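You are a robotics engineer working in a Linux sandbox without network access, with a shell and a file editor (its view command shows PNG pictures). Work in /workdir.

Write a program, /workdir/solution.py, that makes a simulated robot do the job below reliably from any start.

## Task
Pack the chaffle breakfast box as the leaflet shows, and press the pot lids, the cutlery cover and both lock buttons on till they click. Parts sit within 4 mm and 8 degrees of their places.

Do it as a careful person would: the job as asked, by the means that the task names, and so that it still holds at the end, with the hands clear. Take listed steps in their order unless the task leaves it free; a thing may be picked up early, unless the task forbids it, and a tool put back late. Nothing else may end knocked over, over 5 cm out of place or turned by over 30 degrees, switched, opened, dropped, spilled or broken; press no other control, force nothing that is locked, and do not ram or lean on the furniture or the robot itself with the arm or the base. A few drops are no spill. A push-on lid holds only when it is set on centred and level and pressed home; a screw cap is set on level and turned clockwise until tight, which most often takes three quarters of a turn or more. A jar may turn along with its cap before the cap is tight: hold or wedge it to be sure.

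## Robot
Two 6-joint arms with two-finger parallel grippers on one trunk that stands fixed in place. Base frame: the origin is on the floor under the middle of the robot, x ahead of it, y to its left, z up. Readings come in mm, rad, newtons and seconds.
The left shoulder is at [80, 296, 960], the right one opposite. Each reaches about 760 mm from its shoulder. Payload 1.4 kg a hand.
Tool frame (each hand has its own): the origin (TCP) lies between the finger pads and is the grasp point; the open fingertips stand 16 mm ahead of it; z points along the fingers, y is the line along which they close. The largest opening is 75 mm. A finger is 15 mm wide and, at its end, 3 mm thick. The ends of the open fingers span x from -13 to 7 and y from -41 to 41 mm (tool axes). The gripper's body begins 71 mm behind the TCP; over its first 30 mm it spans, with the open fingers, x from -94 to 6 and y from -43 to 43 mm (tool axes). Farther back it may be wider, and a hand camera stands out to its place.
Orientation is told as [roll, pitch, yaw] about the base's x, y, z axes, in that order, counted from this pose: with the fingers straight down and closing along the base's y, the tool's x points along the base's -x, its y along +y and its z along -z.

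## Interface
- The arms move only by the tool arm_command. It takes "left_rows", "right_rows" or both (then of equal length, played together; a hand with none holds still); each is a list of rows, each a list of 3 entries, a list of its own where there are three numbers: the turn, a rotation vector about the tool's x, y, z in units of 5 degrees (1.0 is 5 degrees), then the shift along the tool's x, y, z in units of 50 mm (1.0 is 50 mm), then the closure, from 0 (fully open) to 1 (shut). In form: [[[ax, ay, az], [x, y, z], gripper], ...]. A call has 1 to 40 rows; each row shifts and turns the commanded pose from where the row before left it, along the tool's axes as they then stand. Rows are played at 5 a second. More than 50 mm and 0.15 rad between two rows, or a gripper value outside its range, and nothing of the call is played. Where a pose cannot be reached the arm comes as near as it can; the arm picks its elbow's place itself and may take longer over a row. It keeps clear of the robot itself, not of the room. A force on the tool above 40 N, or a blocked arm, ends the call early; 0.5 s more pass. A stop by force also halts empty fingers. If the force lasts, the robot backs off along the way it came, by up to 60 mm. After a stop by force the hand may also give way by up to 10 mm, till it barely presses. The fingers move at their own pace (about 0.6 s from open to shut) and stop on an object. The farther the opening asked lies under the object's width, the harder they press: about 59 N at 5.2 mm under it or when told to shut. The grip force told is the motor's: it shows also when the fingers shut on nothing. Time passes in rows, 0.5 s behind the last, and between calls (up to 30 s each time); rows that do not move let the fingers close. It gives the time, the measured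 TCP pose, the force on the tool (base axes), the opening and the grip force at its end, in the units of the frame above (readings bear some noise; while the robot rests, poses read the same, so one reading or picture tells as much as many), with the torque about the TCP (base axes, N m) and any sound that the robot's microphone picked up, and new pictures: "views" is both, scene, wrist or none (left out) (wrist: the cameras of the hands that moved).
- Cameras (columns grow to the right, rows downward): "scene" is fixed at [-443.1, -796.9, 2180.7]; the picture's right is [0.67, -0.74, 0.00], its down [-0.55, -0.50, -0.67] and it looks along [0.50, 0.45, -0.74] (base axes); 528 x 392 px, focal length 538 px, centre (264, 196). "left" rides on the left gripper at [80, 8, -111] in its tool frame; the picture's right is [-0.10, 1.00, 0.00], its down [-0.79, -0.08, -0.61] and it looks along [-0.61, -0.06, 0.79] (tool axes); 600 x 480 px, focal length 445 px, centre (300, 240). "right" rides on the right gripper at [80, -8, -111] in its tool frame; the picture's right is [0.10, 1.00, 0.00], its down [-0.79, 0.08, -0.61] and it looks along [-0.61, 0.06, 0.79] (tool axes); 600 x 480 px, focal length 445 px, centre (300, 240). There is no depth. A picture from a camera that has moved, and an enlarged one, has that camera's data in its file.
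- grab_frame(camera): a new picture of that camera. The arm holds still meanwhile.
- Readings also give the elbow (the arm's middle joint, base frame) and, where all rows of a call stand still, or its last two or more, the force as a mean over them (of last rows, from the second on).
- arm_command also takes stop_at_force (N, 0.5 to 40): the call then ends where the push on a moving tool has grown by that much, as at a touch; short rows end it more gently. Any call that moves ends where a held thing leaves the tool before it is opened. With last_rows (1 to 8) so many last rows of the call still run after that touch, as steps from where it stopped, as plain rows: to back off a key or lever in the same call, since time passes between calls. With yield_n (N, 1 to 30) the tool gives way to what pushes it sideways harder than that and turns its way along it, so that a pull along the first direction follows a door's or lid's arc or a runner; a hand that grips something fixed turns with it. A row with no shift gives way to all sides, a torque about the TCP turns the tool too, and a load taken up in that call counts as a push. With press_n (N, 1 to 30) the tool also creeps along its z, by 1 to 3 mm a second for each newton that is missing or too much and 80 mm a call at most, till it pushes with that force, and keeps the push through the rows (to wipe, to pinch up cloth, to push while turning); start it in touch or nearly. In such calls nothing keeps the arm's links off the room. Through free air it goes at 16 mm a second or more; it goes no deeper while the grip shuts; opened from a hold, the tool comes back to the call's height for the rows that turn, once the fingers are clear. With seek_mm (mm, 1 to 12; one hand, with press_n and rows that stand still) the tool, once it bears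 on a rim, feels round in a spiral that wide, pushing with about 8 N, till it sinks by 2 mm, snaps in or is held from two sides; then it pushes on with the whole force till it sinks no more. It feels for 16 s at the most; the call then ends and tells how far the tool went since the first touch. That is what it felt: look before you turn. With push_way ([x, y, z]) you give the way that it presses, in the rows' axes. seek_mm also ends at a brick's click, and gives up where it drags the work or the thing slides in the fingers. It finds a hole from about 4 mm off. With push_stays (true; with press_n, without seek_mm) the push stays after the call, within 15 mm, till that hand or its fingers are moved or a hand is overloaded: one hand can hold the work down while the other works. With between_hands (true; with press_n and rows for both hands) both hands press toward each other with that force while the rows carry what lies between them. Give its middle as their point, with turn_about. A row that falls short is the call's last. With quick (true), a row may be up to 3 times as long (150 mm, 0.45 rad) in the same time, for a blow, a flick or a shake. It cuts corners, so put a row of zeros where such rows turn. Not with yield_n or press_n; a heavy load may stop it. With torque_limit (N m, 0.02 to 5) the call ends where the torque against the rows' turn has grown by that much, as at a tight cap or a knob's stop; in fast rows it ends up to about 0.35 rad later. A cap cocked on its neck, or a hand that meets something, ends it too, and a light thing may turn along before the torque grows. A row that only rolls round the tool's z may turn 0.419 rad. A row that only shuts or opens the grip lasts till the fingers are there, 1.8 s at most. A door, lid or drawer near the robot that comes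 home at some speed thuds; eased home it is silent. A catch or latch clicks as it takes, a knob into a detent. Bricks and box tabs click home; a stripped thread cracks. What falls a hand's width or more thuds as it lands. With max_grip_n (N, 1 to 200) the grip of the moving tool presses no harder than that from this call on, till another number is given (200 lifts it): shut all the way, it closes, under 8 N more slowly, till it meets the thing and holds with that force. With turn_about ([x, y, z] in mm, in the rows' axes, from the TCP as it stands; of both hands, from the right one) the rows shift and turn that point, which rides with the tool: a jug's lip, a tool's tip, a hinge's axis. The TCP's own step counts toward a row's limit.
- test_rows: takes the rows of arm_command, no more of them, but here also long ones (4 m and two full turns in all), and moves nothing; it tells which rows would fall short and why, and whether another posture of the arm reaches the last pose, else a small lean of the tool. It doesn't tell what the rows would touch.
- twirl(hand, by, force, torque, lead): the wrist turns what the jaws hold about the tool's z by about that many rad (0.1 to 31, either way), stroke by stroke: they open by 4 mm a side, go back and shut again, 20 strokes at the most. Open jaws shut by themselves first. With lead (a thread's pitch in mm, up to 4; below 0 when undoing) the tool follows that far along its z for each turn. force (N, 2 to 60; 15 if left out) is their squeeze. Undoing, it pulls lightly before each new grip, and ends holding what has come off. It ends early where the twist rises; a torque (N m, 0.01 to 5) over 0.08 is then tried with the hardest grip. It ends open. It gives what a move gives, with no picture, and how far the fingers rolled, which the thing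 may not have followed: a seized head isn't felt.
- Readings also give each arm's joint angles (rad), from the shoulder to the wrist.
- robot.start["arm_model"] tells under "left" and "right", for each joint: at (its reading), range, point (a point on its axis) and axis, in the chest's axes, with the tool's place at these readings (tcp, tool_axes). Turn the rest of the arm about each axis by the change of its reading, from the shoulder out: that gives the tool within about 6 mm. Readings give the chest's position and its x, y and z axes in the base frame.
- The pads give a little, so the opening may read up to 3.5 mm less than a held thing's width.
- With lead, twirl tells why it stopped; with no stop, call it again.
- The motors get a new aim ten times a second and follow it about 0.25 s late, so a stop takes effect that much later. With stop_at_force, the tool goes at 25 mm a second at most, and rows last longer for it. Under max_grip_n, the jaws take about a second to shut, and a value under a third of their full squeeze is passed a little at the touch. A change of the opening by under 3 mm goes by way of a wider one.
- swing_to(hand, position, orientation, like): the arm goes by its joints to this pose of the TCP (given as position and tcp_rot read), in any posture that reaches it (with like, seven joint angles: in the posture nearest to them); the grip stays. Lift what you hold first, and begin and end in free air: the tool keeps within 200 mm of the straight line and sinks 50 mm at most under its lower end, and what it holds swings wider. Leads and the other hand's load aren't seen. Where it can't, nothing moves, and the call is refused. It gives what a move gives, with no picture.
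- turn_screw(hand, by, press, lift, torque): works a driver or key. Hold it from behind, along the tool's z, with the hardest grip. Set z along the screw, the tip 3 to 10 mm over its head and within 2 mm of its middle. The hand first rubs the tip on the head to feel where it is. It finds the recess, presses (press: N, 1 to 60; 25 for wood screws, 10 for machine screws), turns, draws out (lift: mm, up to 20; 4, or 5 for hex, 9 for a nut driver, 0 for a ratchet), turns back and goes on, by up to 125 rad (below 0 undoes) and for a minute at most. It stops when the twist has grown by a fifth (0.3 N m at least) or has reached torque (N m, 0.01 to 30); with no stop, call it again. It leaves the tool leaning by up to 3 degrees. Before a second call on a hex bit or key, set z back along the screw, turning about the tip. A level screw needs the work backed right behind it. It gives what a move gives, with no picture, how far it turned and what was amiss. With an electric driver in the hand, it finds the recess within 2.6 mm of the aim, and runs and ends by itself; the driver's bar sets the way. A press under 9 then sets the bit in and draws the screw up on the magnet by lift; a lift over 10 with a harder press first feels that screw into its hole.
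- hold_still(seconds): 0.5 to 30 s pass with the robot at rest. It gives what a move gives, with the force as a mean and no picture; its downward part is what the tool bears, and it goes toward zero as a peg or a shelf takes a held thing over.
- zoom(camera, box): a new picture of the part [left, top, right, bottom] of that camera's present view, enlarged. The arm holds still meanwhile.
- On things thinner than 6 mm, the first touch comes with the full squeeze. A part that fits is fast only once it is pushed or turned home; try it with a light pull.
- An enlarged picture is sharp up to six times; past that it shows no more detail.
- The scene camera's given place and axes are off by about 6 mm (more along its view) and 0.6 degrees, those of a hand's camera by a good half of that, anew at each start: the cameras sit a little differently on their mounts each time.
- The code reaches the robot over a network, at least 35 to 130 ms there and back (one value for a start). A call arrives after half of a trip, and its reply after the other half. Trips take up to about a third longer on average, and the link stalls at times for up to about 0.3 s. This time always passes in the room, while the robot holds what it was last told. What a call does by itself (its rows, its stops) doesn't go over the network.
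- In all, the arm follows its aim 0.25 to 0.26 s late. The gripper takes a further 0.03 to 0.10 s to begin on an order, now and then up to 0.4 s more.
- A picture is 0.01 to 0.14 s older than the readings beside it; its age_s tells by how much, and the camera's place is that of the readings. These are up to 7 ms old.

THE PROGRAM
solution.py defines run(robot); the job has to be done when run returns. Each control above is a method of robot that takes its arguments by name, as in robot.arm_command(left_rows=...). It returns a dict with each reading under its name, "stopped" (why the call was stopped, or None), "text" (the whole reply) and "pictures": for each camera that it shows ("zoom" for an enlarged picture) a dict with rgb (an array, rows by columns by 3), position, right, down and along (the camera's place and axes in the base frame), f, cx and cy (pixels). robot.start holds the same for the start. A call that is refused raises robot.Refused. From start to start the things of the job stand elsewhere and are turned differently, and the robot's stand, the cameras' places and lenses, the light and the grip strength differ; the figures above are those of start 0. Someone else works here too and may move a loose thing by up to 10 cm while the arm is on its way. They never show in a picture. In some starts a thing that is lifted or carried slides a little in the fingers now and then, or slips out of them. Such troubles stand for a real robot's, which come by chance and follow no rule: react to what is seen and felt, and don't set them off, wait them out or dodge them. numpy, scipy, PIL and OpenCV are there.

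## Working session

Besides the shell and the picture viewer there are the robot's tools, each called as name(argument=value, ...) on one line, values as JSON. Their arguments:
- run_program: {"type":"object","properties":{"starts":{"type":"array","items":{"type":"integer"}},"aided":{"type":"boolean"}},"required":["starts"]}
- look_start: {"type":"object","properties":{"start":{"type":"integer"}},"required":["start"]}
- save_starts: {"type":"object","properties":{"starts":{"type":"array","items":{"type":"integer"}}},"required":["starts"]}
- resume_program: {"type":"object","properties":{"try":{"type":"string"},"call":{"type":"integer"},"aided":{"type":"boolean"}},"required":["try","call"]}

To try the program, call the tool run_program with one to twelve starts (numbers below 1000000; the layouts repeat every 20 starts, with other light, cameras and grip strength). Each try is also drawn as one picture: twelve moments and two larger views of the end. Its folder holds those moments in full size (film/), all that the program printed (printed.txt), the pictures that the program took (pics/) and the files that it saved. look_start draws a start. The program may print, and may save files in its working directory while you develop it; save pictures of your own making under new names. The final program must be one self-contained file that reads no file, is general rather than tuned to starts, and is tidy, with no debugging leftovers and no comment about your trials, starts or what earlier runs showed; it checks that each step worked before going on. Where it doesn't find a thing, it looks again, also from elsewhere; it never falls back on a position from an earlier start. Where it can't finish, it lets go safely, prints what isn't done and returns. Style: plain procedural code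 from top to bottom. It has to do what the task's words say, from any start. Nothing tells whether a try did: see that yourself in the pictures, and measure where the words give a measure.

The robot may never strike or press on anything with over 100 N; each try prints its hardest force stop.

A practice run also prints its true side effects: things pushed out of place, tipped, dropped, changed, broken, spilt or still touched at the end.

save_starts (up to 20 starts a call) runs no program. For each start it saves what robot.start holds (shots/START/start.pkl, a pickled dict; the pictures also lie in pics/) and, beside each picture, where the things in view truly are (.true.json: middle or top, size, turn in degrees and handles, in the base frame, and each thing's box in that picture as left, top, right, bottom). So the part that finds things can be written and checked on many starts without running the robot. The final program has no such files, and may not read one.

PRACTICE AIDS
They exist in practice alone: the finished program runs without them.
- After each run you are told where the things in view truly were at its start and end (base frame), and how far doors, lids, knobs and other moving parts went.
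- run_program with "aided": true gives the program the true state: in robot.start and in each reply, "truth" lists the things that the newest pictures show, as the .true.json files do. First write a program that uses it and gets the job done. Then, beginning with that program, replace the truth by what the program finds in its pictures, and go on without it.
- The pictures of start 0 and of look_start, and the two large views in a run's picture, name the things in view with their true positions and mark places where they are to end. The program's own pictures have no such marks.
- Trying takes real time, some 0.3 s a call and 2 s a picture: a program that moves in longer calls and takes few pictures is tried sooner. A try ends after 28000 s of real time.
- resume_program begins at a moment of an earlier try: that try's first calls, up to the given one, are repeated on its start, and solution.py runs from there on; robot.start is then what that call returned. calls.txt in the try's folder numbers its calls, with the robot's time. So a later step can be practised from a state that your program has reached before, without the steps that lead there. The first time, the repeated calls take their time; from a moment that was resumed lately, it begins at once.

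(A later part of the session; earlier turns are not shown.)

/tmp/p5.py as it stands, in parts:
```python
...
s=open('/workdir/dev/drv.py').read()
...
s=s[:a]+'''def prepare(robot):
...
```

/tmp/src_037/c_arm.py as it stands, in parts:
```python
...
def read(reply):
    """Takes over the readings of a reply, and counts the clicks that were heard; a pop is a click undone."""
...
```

```bash
cd /workdir; ls runs/037_start127; ls runs/037_start127/pics | wc -l; ls runs/037_start127/film; sed -n 1,5p runs/037_start127/calls.txt | cut -c1-300; du -sh runs/037_*
```

```text
calls.txt
film
film.png
pics
printed.txt
solution.py
570
00_0s.png
01_41s.png
02_99s.png
03_154s.png
04_265s.png
05_364s.png
06_560s.png
07_769s.png
08_954s.png
09_1143s.png
10_1425s.png
11_1598s.png
1 0.8 s swing_to
2 1.7 s swing_to
3 3.4 s arm_command
4 5.4 s arm_command
5 7.6 s arm_command
69M	runs/037_start120
66M	runs/037_start122
72M	runs/037_start123
79M	runs/037_start124
70M	runs/037_start125
100M	runs/037_start127
30M	runs/037_start128
66M	runs/037_start137
```

View /workdir/runs/037_start127/film.png

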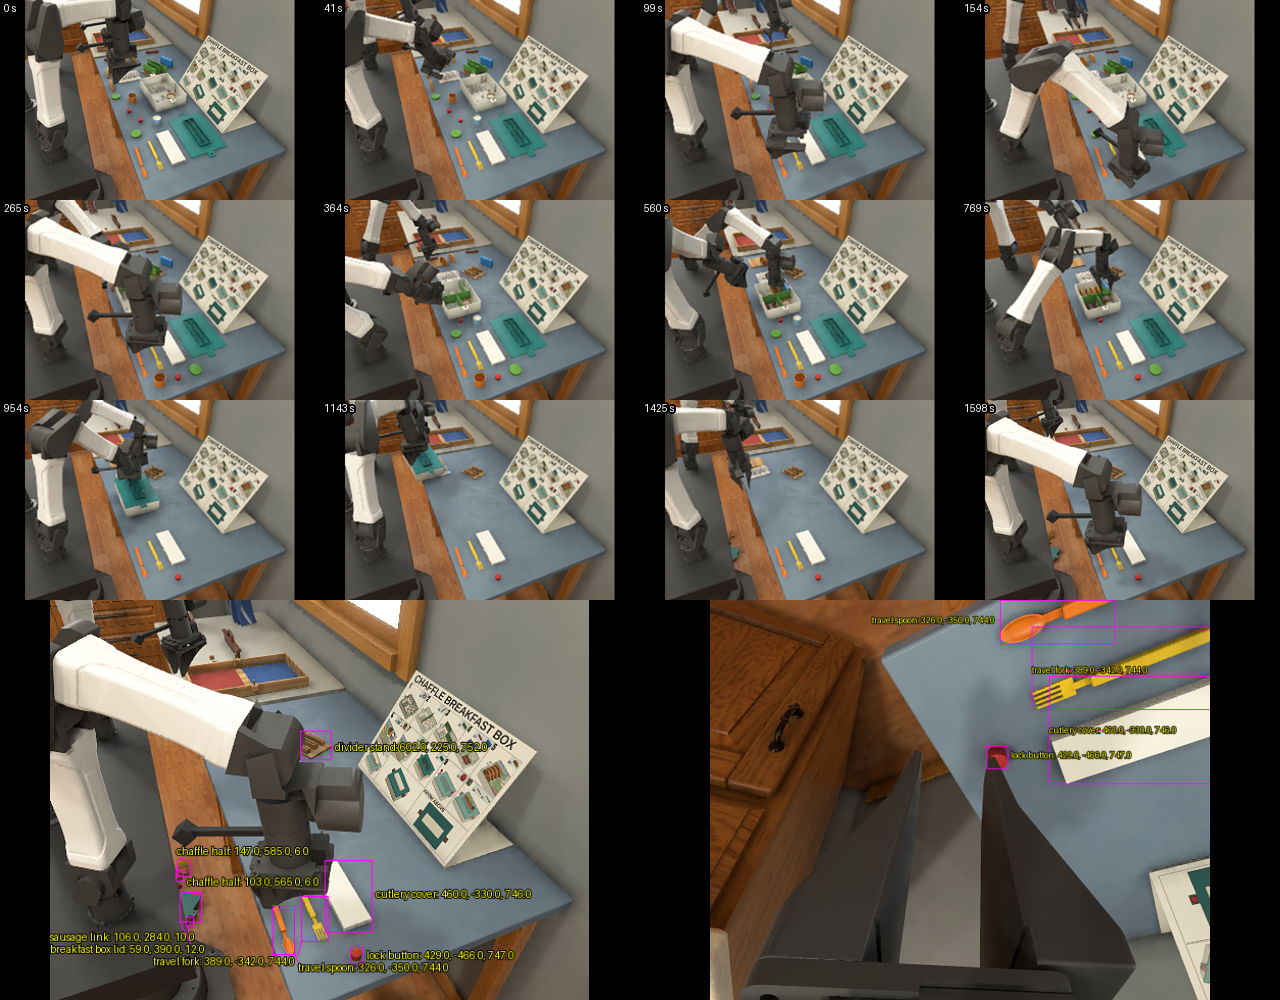

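```bash
cd /workdir; cat src/c_arm.py
```

```text
# ---------------------------------------------------------------- the arms

SIDE = {'left': 1, 'right': -1}
OTHER = {'left': 'right', 'right': 'left'}
LOW = np.array([-2.583, -1.536, 0.49, -1.536, 0.25, -2.059])
HIGH = np.array([3.019, 2.059, 3.054, 1.536, 2.89, 2.059])
STICTION = np.array([0.12, 0.4, 0.3, 0.3, 0.25, 0.2]) * DEG
BACKLASH = np.array([0.12, 0.05, 0.05, 0.05, 0.05, 0.05]) * DEG
STIFFNESS = np.array([80, 80, 80, 30, 10, 10]) * 1e3
FULL_OPENING = 75.
FINGERTIP = 16.
FINGER = np.array([[16, -6, 5, 2.5], [-10, -30, 5.5, 6.5], [-20, -39, 6, 10], [-52, -68, 6, 23.5],
                   [-71, -94, 6, 24]])       # z, least x, greatest x, thickness
ARMS = {}
WORLD = {}


def shoulder(hand):
    return ARMS[hand]['base'][:3, 3]


def set_errors(hand, errors):
    """Takes over an arm's errors; 'skew' leads from the frame of its readings to the true one."""
    nominal = shift(60, 300 * SIDE[hand], 960)
    base = nominal @ screw([*errors[30:], 0])
    ARMS[hand].update(errors=errors, base=base, skew=base @ inverse(nominal))


def links(hand, q):
    """The frames of the six joints and of the tool."""
    s, q = SIDE[hand], np.moveaxis(np.asarray(q, float), -1, 0)
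    steps = [ARMS[hand]['base'] @ about(2, -s * q[0]), shift(20) @ about(1, q[1]),
             shift(z=264) @ about(1, q[2] - np.pi / 2), shift(245, 0, 60) @ about(1, q[3] - np.pi / 2),
             shift(z=-74) @ about(0, s * (q[4] - np.pi / 2)), about(2, s * q[5]),
             shift(-44, 0, -166.3) @ about(1, np.pi)]
    return list(itertools.accumulate(steps, np.matmul))


def joint_screws(hand, frames):
    """How each joint moves the tool, as six columns of screws in the base frame."""
    s = SIDE[hand]
    axes = np.array([F[:3, k] * sign for F, k, sign in zip(frames, (2, 1, 1, 1, 0, 2), (-s, 1, 1, 1, s, s))])
    return np.c_[np.cross([F[:3, 3] for F in frames[:6]], axes), axes].T


def solve_joints(hand, tool, straightest=np.inf):
    """The joint angles for a tool pose; not a number where it is out of reach, unless the elbow's cosine is capped."""
    s, tool = SIDE[hand], inverse(ARMS[hand]['base']) @ tool
    wrist = apply(tool, [[-44, 0, -166.3]])[..., 0, :]
    swing = np.arctan2(wrist[..., 1], wrist[..., 0])
    M = about(2, -swing) @ tool @ about(1, np.pi)
    pitch = np.arctan2(M[..., 0, 2], M[..., 2, 2])
    out, up = norm(wrist[..., :2]) - 20 + 74 * np.sin(pitch), wrist[..., 2] + 74 * np.cos(pitch)
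    upper, fore = 264, np.hypot(245, 60)
    with np.errstate(invalid='ignore'):
        bend = np.arccos(np.minimum((out ** 2 + up ** 2 - upper ** 2 - fore ** 2) / (2 * upper * fore), straightest))
    lift = np.arctan2(out, up) - np.arctan2(fore * np.sin(bend), upper + fore * np.cos(bend))
    elbow = bend + np.arctan2(60, 245)
    return np.stack([-s * swing, lift, elbow, pitch - lift - elbow + np.pi,
                     np.pi / 2 - s * np.arcsin(np.clip(M[..., 1, 2], -1, 1)),
                     s * np.arctan2(M[..., 1, 0], M[..., 1, 1])], -1)


def error_terms(hand, q, slack):
    """What a joint's true angle differs by from its reading: offset, sag, backlash, side of the load."""
    F = links(hand, q)
    p = [M[:3, 3] for M in F]
    centres = np.array([p[0], (p[1] + p[2]) / 2, (p[2] + p[3]) / 2, 0.3 * p[3] + 0.7 * p[4], p[4],
                        apply(F[6], [[-44, 0, -90]])[0]])
    force = np.outer([0, 1.47, 0.98, 0.47, 0.4, 0.55], [0, 0, -9.81e-3])
    load = np.cumsum(np.c_[force, np.cross(centres, force)][::-1], 0)[::-1]
    torque = (load * joint_screws(hand, F).T).sum(1)
    return np.hstack([np.diag(v) for v in (np.ones(6), torque, slack, np.tanh(torque / 0.05))])


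def true_joints(hand, q=None):
    arm = ARMS[hand]
    q = arm['q'] if q is None else q
    return q + error_terms(hand, q, arm['slack']) @ arm['errors'][6:30]


def read_joints(hand, true):
    """What the joints read when they truly stand at these angles."""
    return true + (true - ARMS[hand]['errors'][6:12]) - true_joints(hand, true - ARMS[hand]['errors'][6:12])


def tool_pose(hand):
    return links(hand, true_joints(hand))[6]


def joint_room(hand, q):
    """How far true joint angles are from the nearest limit; below zero where they cannot be had."""
    reading = q - ARMS[hand]['errors'][6:12]
    room = np.minimum(reading - LOW, HIGH - reading).min(-1)
    return np.nan_to_num(np.minimum(room, q[..., 2] - LOW[2]), nan=-1.)


def nominal_mount(hand):
    s = SIDE[hand]
    along = unit(np.array([-0.6064, -0.0591 * s, 0.793]))
    down = unit(np.cross(along, [-0.097 * s, 0.9953, 0]))
    M = shift(80.4, 7.8 * s, -111)
    M[:3, :3] = np.c_[np.cross(down, along), down, along]
    return M


def mount(hand):
    return nominal_mount(hand) @ screw(ARMS[hand]['errors'][:6])


def finger_corners(side, rows):
    return np.array([(x, side * y, z) for z, x0, x1, thick in rows for x in (x0, x1) for y in (0, thick)])


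FINGER_SOLIDS = {s: [solid(finger_corners(s, rows), 1.5) for rows in (FINGER[:3], FINGER[2:])] for s in (1, -1)}
BODY = [block(-94, 6, -44, 44, -101, -71), block(-74, -14, -30, 30, -200, -101)]
CAMERA = [block(74, 102, -22, 22, -134, -106), block(-14, 76, -6, 6, -130, -112)]
BODY_SOLIDS = [solid(corners, 4) for corners in (block(-94, 6, -62, 62, -101, -62), BODY[1])]
CAMERA_SOLIDS = [solid(corners, 4) for corners in CAMERA]
LINK_SOLIDS = {1: solid(block(-35, 35, -35, 35, -30, 294)), 2: solid(block(-30, 275, -35, 35, -20, 90)),
               3: solid(block(-35, 35, -35, 35, -100, 30))}


def arm_solids(frames, opening, camera=True):
    parts = BODY_SOLIDS + (CAMERA_SOLIDS if camera else [])
    for s in (1, -1):
        parts = parts + moved(shift(y=s * opening / 2), FINGER_SOLIDS[s])
    return moved(frames[6], parts) + [moved(frames[k], [body])[0] for k, body in LINK_SOLIDS.items() if camera]


def read(reply):
    """Takes over the readings of a reply, and counts the clicks that were heard; a pop is a click undone."""
    sounds = ' '.join(re.findall(r'heard:(.*)', reply.get('text', '')))
    WORLD['heard'] += len(re.findall('click|snap', sounds)) - sounds.count('pop')
    WORLD['time'] = reply.get('t', WORLD['time'])
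    for hand, arm in ARMS.items():
        if hand + '_position' in reply:
            M = shift(*reply[hand + '_position'])
            M[:3, :3] = Rotation.from_euler('xyz', reply[hand + '_tcp_rot']).as_matrix()
            q = solve_joints(hand, arm['skew'] @ M @ about(1, np.pi), 0.9999)
            arm['slack'] = np.clip(arm['slack'] + (q - arm.get('q', q)) / BACKLASH, -1, 1)
            arm.update(q=q, opening=reply[hand + '_opening'], force=np.array(reply[hand + '_wrist_force']))
    return reply


def resync(hand):
    """Sets the commanded pose to the one that is read, so that it is known again."""
    arm, robot = ARMS[hand], WORLD['robot']
    arm['aim'] = arm['q'].copy()
    M = inverse(arm['skew']) @ links(hand, arm['aim'])[6] @ about(1, np.pi)
    try:
        read(robot.swing_to(hand=hand, position=M[:3, 3].tolist(),
                            orientation=Rotation.from_matrix(M[:3, :3]).as_euler('xyz').tolist()))
    except robot.Refused:
        pass


def send(hand, path=(), rest=0, closing=0., **options):
    """Plays commanded joint angles, one set a row, and then some rows at rest; the fingers close by so many mm meanwhile."""
    arm = ARMS[hand]
    path = [arm['aim']] + list(path)
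    path = np.array(path + [path[-1]] * rest)
    tools = links(hand, path)[6]
    steps = unscrew(inverse(tools[:-1]) @ tools[1:])
    closures = np.clip(arm['closure'] + np.linspace(0, closing / FULL_OPENING, len(steps)), 0, 1).tolist()
    rows = [[(v[3:] / (5 * DEG)).round(6).tolist(), (v[:3] / 50).round(6).tolist(), closure] for v, closure in zip(steps, closures)]
    arm['closure'] = closures[-1]
    for first in range(0, len(rows), 40):
        try:
            reply = read(WORLD['robot'].arm_command(**{hand + '_rows': rows[first:first + 40]}, **options))
        except WORLD['robot'].Refused as refusal:
            raise Setback(f'the {hand} arm refused a move') from refusal
        arm['aim'] = path[min(first + 40, len(rows))]
        if reply['stopped'] or 'out of reach' in reply['text']:
            arm['shunned'].append(tools[-1])
            resync(hand)
            raise Setback(f'the {hand} arm stopped: {reply["stopped"] or "out of reach"}')
    return reply


def in_step(hand):
    """Waits for an arm in free air that lags. If it stays behind, its command is not what it was thought to be and is set anew."""
    arm = ARMS[hand]
    if abs(arm['aim'] - arm['q']).max() > 2.4 * DEG:
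        send(hand, rest=4)
    if abs(arm['aim'] - arm['q']).max() <= 2.4 * DEG:
        return True
    resync(hand)
    arm['sag'] = np.zeros(6)
    return False


def in_rows(hand, corners, pace, gently=False):
    """Cuts a path through joint angles into rows, at a share of the greatest speed; gently eases in and out."""
    dense = np.vstack([np.linspace(a, b, 25)[1:] for a, b in zip(corners, corners[1:])])
    dense = np.vstack([corners[0], dense])
    tools = links(hand, dense)[6]
    steps = unscrew(inverse(tools[:-1]) @ tools[1:])
    cost = np.max([norm(steps[:, :3]) / 48, norm(steps[:, 3:]) / 0.143, abs(np.diff(dense, axis=0)).max(1) / 0.25], 0)
    done = np.r_[0, np.cumsum(cost + 1e-9)] / pace
    marks = np.linspace(0, done[-1], int(done[-1]) + 2)[1:]
    if gently:
        marks = np.convolve(np.r_[0, 0, marks, done[-1], done[-1]], np.ones(3) / 3, 'valid')
    return np.array([np.interp(marks, done, column) for column in dense.T]).T


def grip(hand, opening, force=200):
    """Opens or shuts the fingers. A thing that turns between them may end the call early, so it is repeated."""
    ARMS[hand]['closure'] = float(np.clip(1 - opening / FULL_OPENING, 0, 1))
    try:
        send(hand, rest=1, max_grip_n=force)
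    except Setback:
        send(hand, rest=1, max_grip_n=force)


def straight(hand, start, goal, pieces=6):
    """True joint angles along the straight way between two tool poses."""
    step = unscrew(inverse(start) @ goal)
    return solve_joints(hand, start @ screw(np.linspace(0, 1, pieces + 1)[:, None] * step), 0.9999)


def slide(hand, goal, speed=60., **options):
    """Moves the tool straight to a pose (speed in mm/s), with each joint led by its friction."""
    arm = ARMS[hand]
    way = straight(hand, tool_pose(hand), goal)
    room = joint_room(hand, way)
    if room[-1] < -0.03 or room.min() < min(room[0], 0) - 0.03:
        raise Setback(f'the {hand} arm cannot go straight there')
    way = way + np.linspace(arm['q'] - way[0], read_joints(hand, way[-1]) - way[-1], len(way))
    rows = in_rows(hand, way, min(speed / 240, 0.8))
    lead = STICTION * np.tanh(np.diff(rows, axis=0, prepend=way[:1]) / (0.15 * DEG))
    rows = np.clip(rows + lead + arm['sag'], LOW - [0, 0, 0.03, 0, 0, 0], HIGH)
    send(hand, np.vstack([in_rows(hand, [arm['aim'], rows[0]], 1.), rows[1:]]), **options)
    return lead[-1]


def glide(hand, goal, speed=90.):
    """Slides to a pose in free air. Where the tool ends well off it, the arm's sag is taken anew and it is asked again."""
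    arm = ARMS[hand]
    for _ in range(3):
        lead = slide(hand, goal, speed)
        if norm((tool_pose(hand) - goal)[:3, 3]) < 8:
            break
        if in_step(hand):
            arm['sag'] = np.clip(arm['aim'] - lead - arm['q'], -1.5 * DEG, 1.5 * DEG)


def settle(hand, goal, tolerance=0.7, tries=5, speed=60., point=(0, 0, 0)):
    """Slides to a pose and repeats it, asking a little less each time, until a point that rides with the tool reads there."""
    arm = ARMS[hand]
    for done in range(tries):
        lead = slide(hand, goal, speed)
        miss = (apply(tool_pose(hand), [point]) - apply(goal, [point]))[0]
        if norm(miss) > 18:
            break
        arm['sag'] = np.clip(0.6 * arm['sag'] + 0.4 * (arm['aim'] - lead - arm['q']), -1.5 * DEG, 1.5 * DEG)
        if norm(miss * [1, 1, 0.6]) < tolerance * (1 + 0.04 * done ** 2):
            break
    return miss
```

```bash
cd /workdir; cat src/d_space.py
```

```text
# ---------------------------------------------------------------- free space

TABLE = 740.
ORIGIN = np.array([100., -1000.])
MAP_SIZE = (900, 1800)
MARGINS = (1, 2, 4, 7, 12)
PARTS = []


def cells(points):
    ij = (points[..., :2] - ORIGIN).astype(np.int32)
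    return np.clip(ij[..., 0], 0, MAP_SIZE[0] - 1), np.clip(ij[..., 1], 0, MAP_SIZE[1] - 1)


def stamp(heights, solids):
    """Raises a height map to the tops of solids."""
    for planes, corners in solids:
        i, j = cells(np.array([corners.min(0) - 10, corners.max(0) + 10]))
        x, y = np.ogrid[i[0]:i[1] + 1, j[0]:j[1] + 1]
        a, b, c, d = planes.T[:, :, None, None].astype(np.float32)
        c = np.where(abs(c) < 1e-4, np.float32(1e-4), c)
        z = -(a * (x + ORIGIN[0] + 0.5).astype(np.float32) + (b * (y + ORIGIN[1] + 0.5) + d).astype(np.float32)) / c
        up = c[:, 0, 0] > 0
        top = z[up].min(0)
        window = heights[i[0]:i[1] + 1, j[0]:j[1] + 1]
        np.maximum(window, np.where(top > z[~up].max(0), top, 0), out=window)


def standing(without=()):
    return [p for p in PARTS if p['pose'] is not None and not p['hand'] and not any(p is w for w in without)]


def relief(without=(), extra=()):
    """Height maps of all that stands on the table, one for each margin that may be kept from it."""
    things = np.zeros(MAP_SIZE, np.float32)
    for part in standing(without):
        stamp(things, moved(part['pose'], KINDS[part['kind']]['solids']))
    stamp(things, extra)
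    return [cv2.dilate(np.maximum(things + 0.5 * m, WORLD['fixtures']), np.ones((2 * m + 1, 2 * m + 1), np.uint8))
            for m in MARGINS]


def finger_cloud():
    """Points on both shut fingers, and the side that each belongs to."""
    points = []
    for z in np.r_[16:-20:-4, -20:-72:-6]:
        x0, x1, thick = (np.interp(-z, -FINGER[:, 0], FINGER[:, k]) for k in (1, 2, 3))
        xs = np.linspace(x0, x1, 4 if z == 16 else 3)
        points += [(x, s * y, z, s) for s in (1, -1) for x in xs for y in (0, thick)]
    return np.array(points)


def block_cloud(corners, spacing):
    low, high = corners.min(0), corners.max(0)
    points = np.array(list(itertools.product(*(np.linspace(a, b, int((b - a) / spacing) + 2) for a, b in zip(low, high)))))
    return points[((points == low) | (points == high)).sum(1) > 1]


FINGER_CLOUD = finger_cloud()
BODY_CLOUD = np.vstack([block_cloud(corners, 16) for corners in BODY + CAMERA])


def fingers(opening):
    return FINGER_CLOUD[:, :3] + FINGER_CLOUD[:, 3:] * [0, opening / 2, 0]


def over_cells(tools, points, openings=0.):
    """For points that ride with tools, their heights and their cells in the flattened map. A fourth column tells the finger."""
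    rows = np.concatenate([tools[:, :3, :3], tools[:, :3, 1:2] * np.reshape(openings, (-1, 1, 1)) / 2, tools[:, :3, 3:]], -1)
    rows[:, :2, 4] -= ORIGIN
    columns = np.c_[points, np.zeros((len(points), 4 - points.shape[1])), np.ones(len(points))].astype(np.float32)
    x, y, z = (rows[:, k].astype(np.float32) @ columns.T for k in range(3))
    return z, x.astype(np.int32) * MAP_SIZE[1] + y.astype(np.int32)


def above(tools, points, heights):
    z, cell = over_cells(tools, points)
    return (z - heights.take(cell, mode='clip')).min(1)


def clearance(tools, openings, maps):
    """For each tool pose, how many of the margins the hand keeps; 0 where it collides."""
    level = np.zeros(len(tools), int)
    for first in range(0, len(tools), 1000):
        some = np.arange(first, min(first + 1000, len(tools)))
        z, cell = over_cells(tools[some], FINGER_CLOUD, openings[some])
        for heights in maps:
            free = (z > heights.take(cell, mode='clip')).all(1)
            if heights is maps[0]:
                free[free] = above(tools[some[free]], BODY_CLOUD, maps[3]) > 4
            some, z, cell = some[free], z[free], cell[free]
            level[some] += 1
    return level


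ARM_BALLS = np.array([(1, 0, 0, z, 48) for z in (0, 90, 180, 264)] + [(2, x, 0, 57, 52) for x in (60, 120, 185, 252)]
                     + [(3, 60, 0, -72, 44), (4, 0, 0, 0, 42),
                        (6, -44, 0, -125, 36), (6, -44, 30, -78, 52), (6, -44, -30, -78, 52),
                        (6, -22, 25, -30, 36), (6, -22, -25, -30, 36), (6, 0, 25, 0, 22), (6, 0, -25, 0, 22),
                        (6, 86, 0, -120, 26), (6, 35, 0, -120, 26)], float)


def balls(hand, q):
    F = links(hand, q)
    return np.stack([apply(F[int(b[0])], [b[1:4]])[..., 0, :] for b in ARM_BALLS], -2)


def body_gap(hand, q):
    """How far the hand is from where it would meet its own upper arm, the arms' plate or the trunk."""
    centres = balls(hand, q)[..., 9:, :]
    along = apply(inverse(links(hand, q)[1]), centres)
    gaps = [norm(along - np.clip(along, 0, [0, 0, 264])) - 50,
            norm(np.maximum(centres[..., ::2] - [150, 890], 0)) - 8,
            norm(np.maximum(abs(centres[..., :2]) - [90, 130], 0))]
    return (np.min(gaps, 0) - ARM_BALLS[9:, 4]).min(-1)


def carried(hand):
    """The corners of the part in the hand, in the tool frame."""
    part = ARMS[hand]['part']
    return apply(part['grasp'], KINDS[part['kind']]['cloud']) if part else np.zeros((0, 3))


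def arm_gap(hand, q, other_q=None):
    """The distance between the arms, with what they hold, for each set of joint angles."""
    clouds = []
    for h, angles in ((hand, q), (OTHER[hand], true_joints(OTHER[hand]) if other_q is None else other_q)):
        load = carried(h)
        load = load[::len(load) // 24 + 1]
        clouds.append((np.concatenate([balls(h, angles), apply(links(h, angles)[6], load)], -2),
                       np.r_[ARM_BALLS[:, 4], np.full(len(load), 15.)]))
    (a, ra), (b, rb) = clouds
    return (norm(a[..., :, None, :] - b[..., None, :, :]) - ra[:, None] - rb).min((-1, -2))


def headroom(hand, q, maps):
    """How far the arm and its load stay above the things on the table."""
    cloud = np.vstack([BODY_CLOUD, fingers(ARMS[hand]['opening']), carried(hand)])
    wrist = balls(hand, q)[:, 6:10] - [0, 0, 40]
    return np.minimum(above(links(hand, q)[6], cloud, maps[-1]), (wrist[..., 2] - maps[-1][cells(wrist)]).min(1))


def raised(hand, q, height):
    """Joint angles with the tool lifted, and drawn back where it would be out of reach."""
    tool = links(hand, q)[6]
    inward = unit(shoulder(hand)[:2] - tool[:2, 3])
    for back in (0, 10, 25, 50, 90):
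        new = solve_joints(hand, shift(*(inward * back), height) @ tool)
        new[3] = min(new[3], HIGH[3] - 0.02 + ARMS[hand]['errors'][9])
        if joint_room(hand, new) > 0:
            return new
    return q


def home(hand):
    s = SIDE[hand]
    return solve_joints(hand, shift(290, 440 * s, 950) @ about(2, 0.55 * s) @ about(1, np.pi - 0.1))


def route(hand, goal, maps):
    """A way for the joints that passes over everything, or None. An open pot is kept level.

    Where an end of it is close to something, the way may be as close, but it dips into the margins only near that end.
    """
    start, part = true_joints(hand), ARMS[hand]['part']
    full, ends = bool(part) and KINDS[part['kind']].get('full', False), np.array([start, goal])

    def gaps(q):
        lean = np.arccos(np.clip((links(hand, q)[6] @ part['grasp'])[:, 2, 2], -1, 1)) / DEG if full else np.zeros(len(q))
        return np.c_[headroom(hand, q, maps), arm_gap(hand, q), body_gap(hand, q), 12 - lean]

    def free(q):
        away = norm(links(hand, q)[6][:, None, :3, 3] - links(hand, ends)[6][:, :3, 3])
        found = gaps(q)
        return (found >= least.min(0)).all() and (found[:, 0] >= np.minimum((least[:, 0] + 0.25 * away).min(1), 0)).all()
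    least = np.minimum([10, 25, 0, 0], gaps(ends) - [1, 4, 1, 3])
    ways = [[start, goal]]
    for height in (25, 55, 90, 140):
        a, b = raised(hand, start, height), raised(hand, goal, height)
        ways += [[start, b, goal], [start, a, goal], [start, a, b, goal]]
    a, b = solve_joints(hand, links(hand, ends)[6] @ shift(z=-70))
    ways += [way for way in ([start, b, goal], [start, a, goal], [start, a, b, goal]) if joint_room(hand, np.array(way[1:-1])).min() > 0]
    back = start + (home(hand) - start) * [1, 0, 0, 0, 0, 0]
    ways += [[start, via, raised(hand, goal, 70), goal] for via in (back, (start + home(hand)) / 2)]
    ways += [[start, raised(hand, start, 70), home(hand), raised(hand, goal, 70), goal]]
    for direct, way in itertools.product((True, False) if full else (False, True), ways):
        if direct:
            tools = links(hand, way)[6]
            way = np.vstack([start] + [straight(hand, a, b)[1:] for a, b in zip(tools, tools[1:])])
            if joint_room(hand, way[1:]).min() < -0.01 or abs(np.diff(way, axis=0)).max() > 1:
                continue
        if free(in_rows(hand, way, 0.3)):
            return list(way)
    return None


def stand_aside(hand):
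    """Takes a hand out of the middle; what it holds keeps its lean."""
    maps, goal = relief(), home(hand)
    if ARMS[hand]['part']:
        tools = about(2, SIDE[hand] * (true_joints(hand)[0] - goal[0]) + RANDOM.normal(size=300) * 0.3) @ tool_pose(hand)
        tools[:, :3, 3] = RANDOM.uniform([300, 380, 850], [450, 520, 980], (300, 3)) * [1, SIDE[hand], 1]
        q = solve_joints(hand, tools)
        q = q[joint_room(hand, q) > 0.05]
        q = q[(headroom(hand, q, maps) > 20) & (body_gap(hand, q) > 5)]
        goal = min(q, key=lambda angles: norm(angles - goal), default=true_joints(hand))
    travel(hand, goal, maps)


def travel(hand, goal, maps=None, rest=0, again=True):
    """Brings an arm to true joint angles through free air; the other arm makes way if need be.

    An arm that is or was nearly stretched takes longer to come to rest.
    """
    maps, other, loaded = maps or relief(), OTHER[hand], bool(ARMS[hand]['part'])
    may_yield = norm(true_joints(other) - home(other)) > 0.1 and norm(goal - home(hand)) > 0 and not ARMS[other]['part']
    way = None if may_yield and arm_gap(hand, goal) < 30 else route(hand, goal, maps)
    if way is None and may_yield:
        travel(other, home(other), maps)
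        way = route(hand, goal, maps)
    if way is None:
        raise Setback(f'no free way for the {hand} arm')
    stretched = min(q[2] for q in way) < 0.95
    way = np.clip([ARMS[hand]['aim']] + [read_joints(hand, q) + ARMS[hand]['sag'] for q in way[1:]], LOW - [0, 0, 0.03, 0, 0, 0], HIGH)
    send(hand, in_rows(hand, way, 0.7 if loaded or stretched else 1., loaded or stretched), rest * (7 if stretched else 1))
    if again and not in_step(hand):
        travel(hand, goal, maps, rest, False)
```

```bash
cd /workdir; ls runs/037_start127/pics | head -8; cat runs/037_start127/pics/$(ls runs/037_start127/pics | grep json | sed -n 100p); cat > dev/pm.py <<'E'
# pm.py RUN t0 t1 [cols] -> montage of program pictures between sim times (by call numbers)
import sys,os,json,glob,re
from PIL import Image,ImageDraw
run=glob.glob(f'/workdir/runs/*{sys.argv[1]}')[-1]
a,b=float(sys.argv[2]),float(sys.argv[3]); cols=int(sys.argv[4]) if len(sys.argv)>4 else 4
calls=[l.split() for l in open(run+'/calls.txt')]
shots=[(int(c[0]),float(c[1])) for c in calls if c[3] in('grab_frame','zoom')]
files=sorted(f for f in os.listdir(run+'/pics') if not f.endswith('json'))
print(len(files),len(shots),files[:5])
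files=files[len(files)-len(shots):]
sel=[(f,n,t) for f,(n,t) in zip(files,shots) if a<=t<=b]
w=1600//cols; h=w*4//5
M=Image.new('RGB',(w*cols,h*((len(sel)+cols-1)//cols)))
for k,(f,n,t) in enumerate(sel):
    im=Image.open(run+'/pics/'+f).convert('RGB').resize((w,h)); ImageDraw.Draw(im).text((4,4),f'{f} call {n} t={t}',fill=(255,255,0)); M.paste(im,(k%cols*w,k//cols*h))
M.save('/tmp/m.png'); print([s[0] for s in sel])
E
python3 dev/pm.py 037_start127 880 975; awk '$2>880 && $2<975' runs/037_start127/calls.txt | awk '{printf "%s:%s:%s ", $1,$2,substr($4,1,3)}'
```

```text
000_left.json
000_left.png
000_right.json
000_right.png
000_scene.json
000_scene.png
007_right.json
007_right.png
{"position": [290.4, -327.0, 846.1], "right": [-0.8659, 0.4407, -0.2366], "down": [-0.3736, -0.2552, 0.8918], "along": [0.3326, 0.8606, 0.3856], "f": 445.2, "cx": 300.0, "cy": 240.0, "age_s": 0.023}285 282 ['000_left.png', '000_right.png', '000_scene.png', '007_right.png', '010_right.png']
['595_right.png', '608_left.png', '609_right.png', '612_right.png', '620_right.png', '624_left.png', '625_right.png', '639_right.png', '647_right.png', '650_left.png', '651_right.png', '667_left.png', '669_left.png', '672_right.png', '675_right.png']
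662:881.7:arm 663:881.8:gra 664:883.5:arm 665:883.6:gra 666:886.8:arm 667:888.8:arm 668:888.9:gra 669:889.7:arm 670:891.6:arm 671:892.4:arm 672:893.4:arm 673:894.7:arm 674:895.5:arm 675:896.4:arm 676:898.4:arm 677:898.5:gra 678:901.1:arm 679:904.1:arm 680:906.6:arm 681:906.6:gra 682:906.7:gra 683:907.7:arm 684:908.5:arm 685:909.3:arm 686:910.0:arm 687:910.8:arm 688:911.7:arm 689:913.5:arm 690:915.2:arm 691:916.2:arm 692:917.2:arm 693:918.4:arm 694:919.6:swi 695:920.7:arm 696:922.8:arm 697:924.2:arm 698:928.0:arm 699:930.4:arm 700:930.4:gra 701:931.8:arm 702:932.6:arm 703:933.7:arm 704:934.5:arm 705:935.2:arm 706:936.2:arm 707:937.6:arm 708:938.9:arm 709:939.7:swi 710:940.9:arm 711:942.2:arm 712:943.0:swi 713:944.2:arm 714:945.5:arm 715:946.3:swi 716:946.4:gra 717:947.9:arm 718:951.1:arm 719:951.2:gra 720:951.3:gra 721:953.8:arm 722:954.6:arm 723:957.4:arm 724:960.6:arm 725:962.0:arm 726:962.8:swi 727:963.9:arm 728:966.4:arm 729:966.4:gra 730:967.8:arm 731:967.9:gra 732:969.3:arm 733:969.3:gra 734:971.3:arm 735:971.4:gra 736:973.0:arm 737:973.0:gra 
```

View /tmp/m.png

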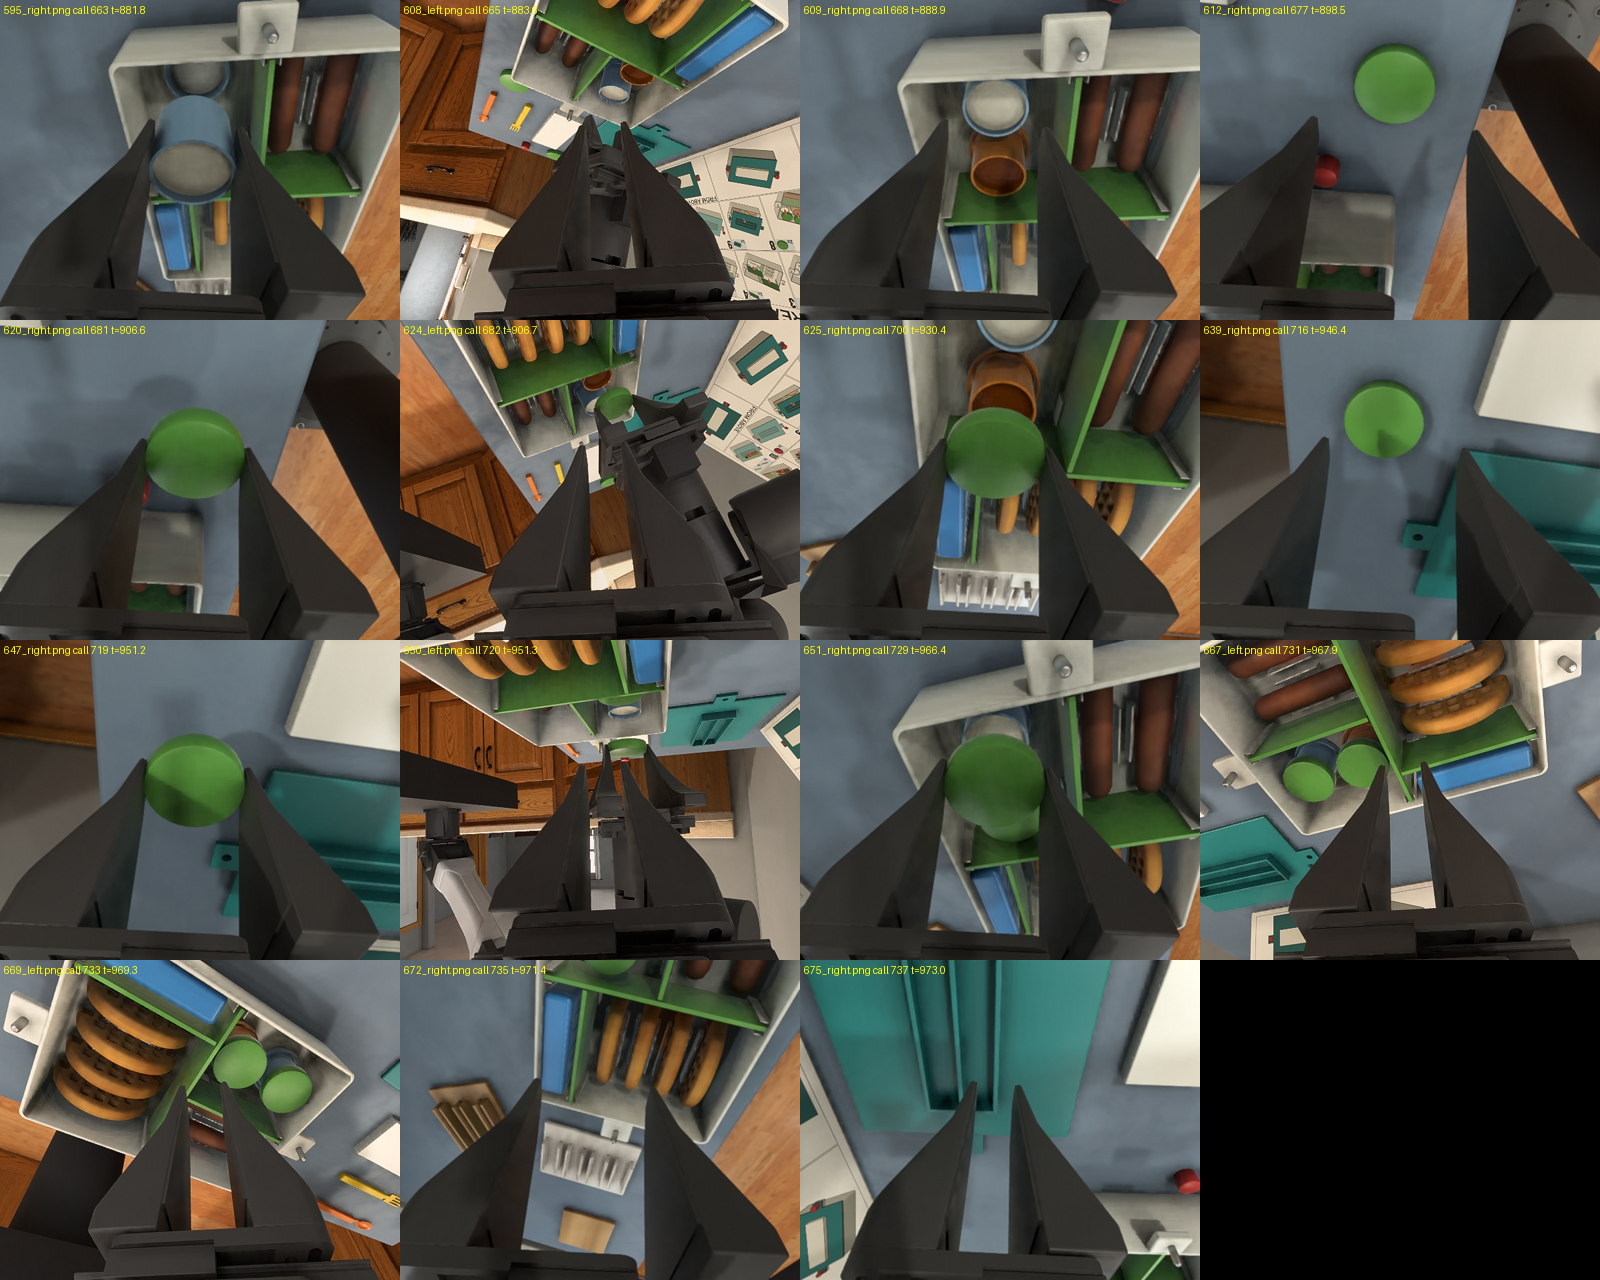

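```bash
cd /workdir; cat > dev/pm.py <<'E'
# pm.py RUN t0 t1 [cols] -> montage of program pictures between sim times
import sys,os,json,glob,re
from PIL import Image,ImageDraw
run=glob.glob(f'/workdir/runs/*{sys.argv[1]}')[-1]
a,b=float(sys.argv[2]),float(sys.argv[3]); cols=int(sys.argv[4]) if len(sys.argv)>4 else 4
T={int(l.split()[0]):float(l.split()[1]) for l in open(run+'/calls.txt')}; T[0]=0
files=sorted((int(f.split('_')[0]),f) for f in os.listdir(run+'/pics') if not f.endswith('json'))
sel=[(f,n,T.get(n,-1)) for n,f in files if a<=T.get(n,-1)<=b]
w=1600//cols; h=w*4//5
M=Image.new('RGB',(w*cols,h*((len(sel)+cols-1)//cols)))
for k,(f,n,t) in enumerate(sel):
    im=Image.open(run+'/pics/'+f).convert('RGB').resize((w,h)); ImageDraw.Draw(im).text((4,4),f'{f} t={t}',fill=(255,255,0)); M.paste(im,(k%cols*w,k//cols*h))
M.save('/tmp/m.png'); print([s[0] for s in sel])
E
python3 dev/pm.py 037_start127 895 972
```

```text
['675_right.png', '684_right.png', '688_left.png', '689_right.png', '701_left.png', '702_right.png', '705_right.png', '707_left.png', '709_left.png', '711_left.png', '713_right.png', '715_right.png', '718_right.png', '727_right.png', '732_left.png', '733_right.png']
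```

View /tmp/m.png

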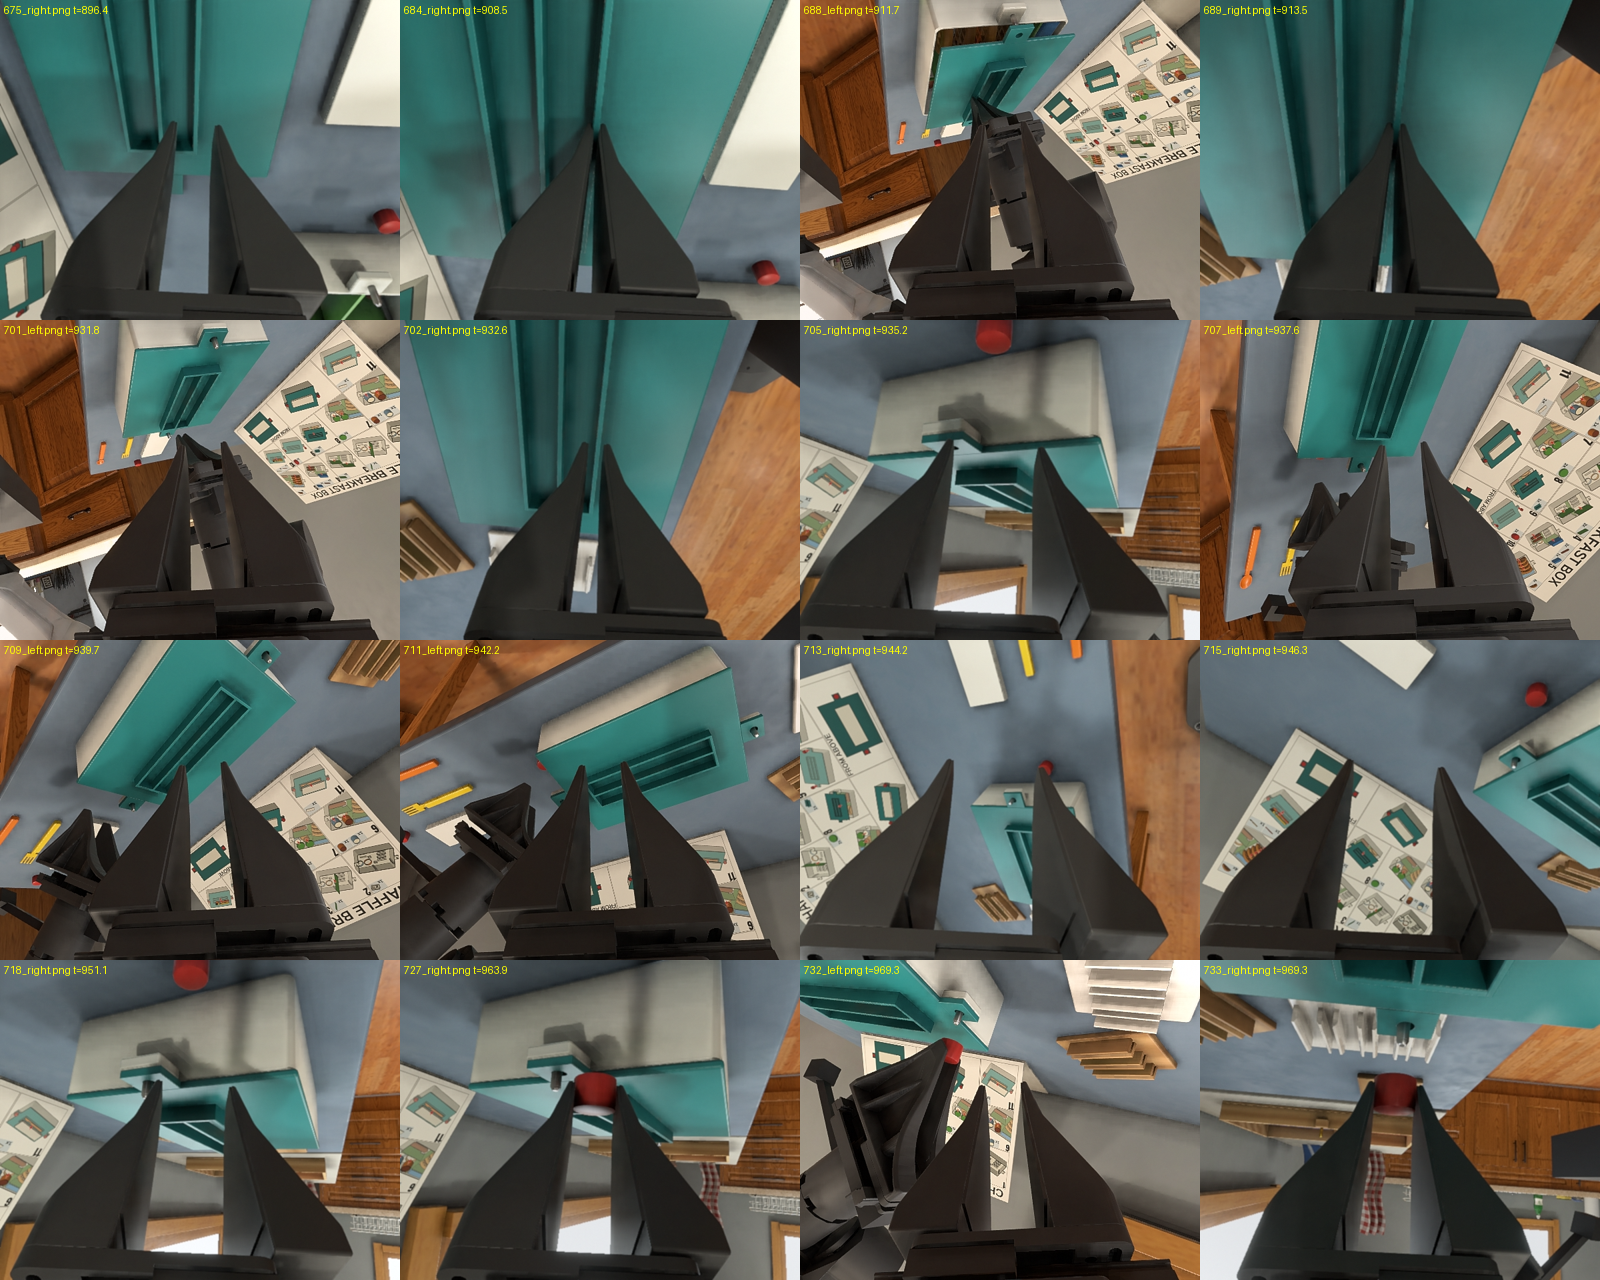

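```bash
cd /workdir; python3 - <<'E'
s=open('dev/pm.py').read()
s=s.replace("sel=[(f,n,T.get(n,-1)) for n,f in files if a<=T.get(n,-1)<=b]","shots=[float(l.split()[1]) for l in open(run+'/calls.txt') if l.split()[3] in('grab_frame','zoom')]\nsel=[(f,n,t) for (n,f),t in zip(files[3:],shots) if a<=t<=b]").replace("1600//cols","1400//cols")
open('dev/pm.py','w').write(s)
E
python3 dev/pm.py 037_start127 900 972
```

```text
['732_left.png', '733_right.png', '751_left.png', '767_left.png', '770_right.png', '771_left.png', '781_right.png', '783_right.png', '785_right.png', '787_right.png']
```

View /tmp/m.png

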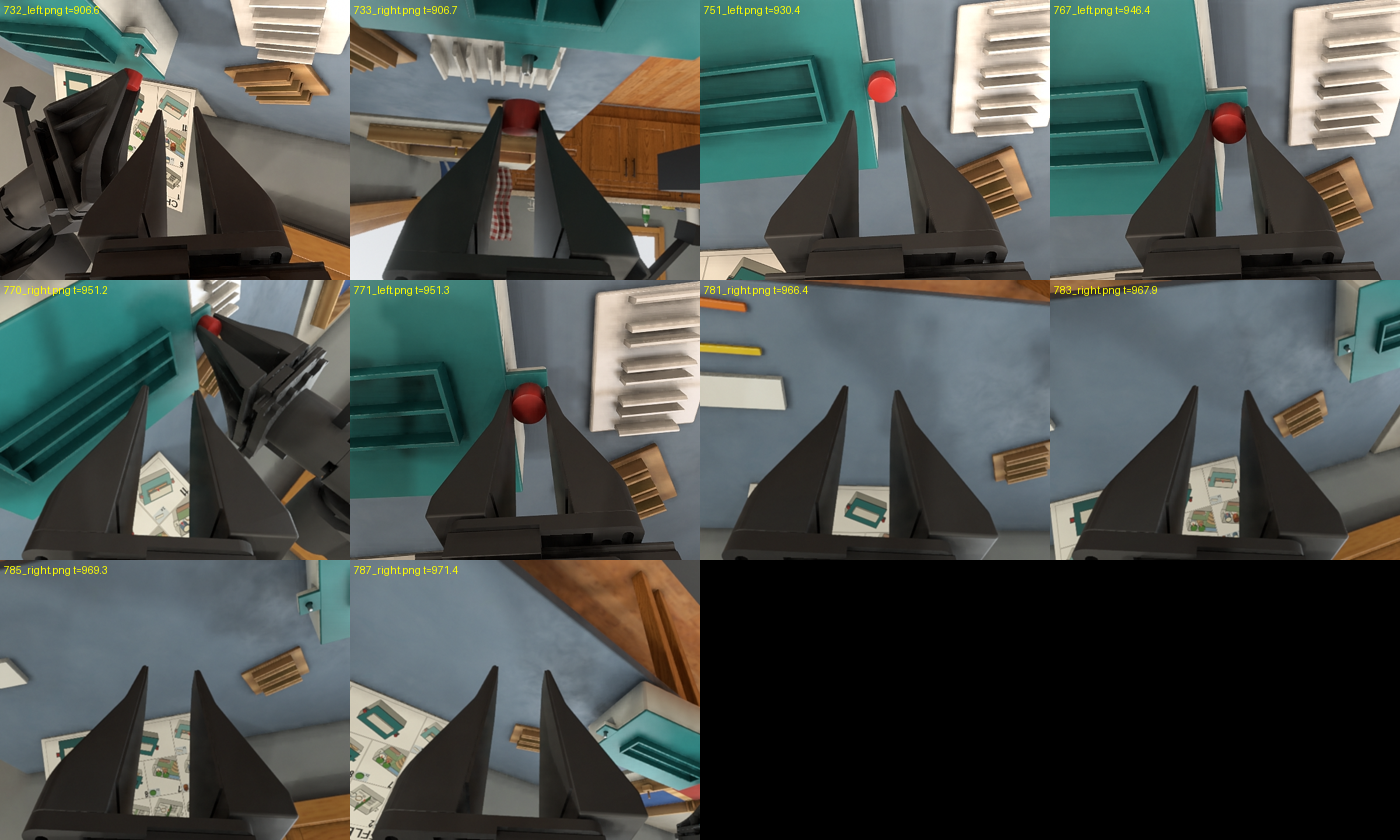

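```bash
cd /workdir; python3 dev/pm.py 037_start128 270 320; awk '$2>268' runs/037_start128/calls.txt | awk '{printf "%s:%s:%s ", $1,$2,substr($4,1,3)}'; ls runs/037_start128/film
```

```text
['224_left.png', '226_left.png', '228_left.png', '230_left.png', '232_left.png', '234_left.png', '237_right.png', '240_left.png']
183:268.4:arm 184:268.4:gra 185:269.8:arm 186:270.8:arm 187:271.5:arm 188:272.4:arm 189:273.6:arm 190:274.8:arm 191:282.5:arm 192:282.6:gra 193:287.1:arm 194:287.2:gra 195:290.6:arm 196:290.6:gra 197:291.8:arm 198:291.8:gra 199:293.4:arm 200:293.4:gra 201:295.4:arm 202:295.5:gra 203:297.5:arm 204:297.5:gra 205:299.3:arm 206:300.9:arm 207:301.0:gra 208:302.2:arm 209:303.0:arm 210:303.9:arm 211:304.9:arm 212:305.8:arm 213:306.6:arm 214:307.7:arm 215:309.7:arm 216:310.6:swi 217:311.6:arm 218:314.6:arm 219:315.6:arm 220:318.4:arm 00_0s.png
01_19s.png
02_40s.png
03_67s.png
04_92s.png
05_109s.png
06_131s.png
07_155s.png
08_190s.png
09_235s.png
10_283s.png
11_318s.png
```

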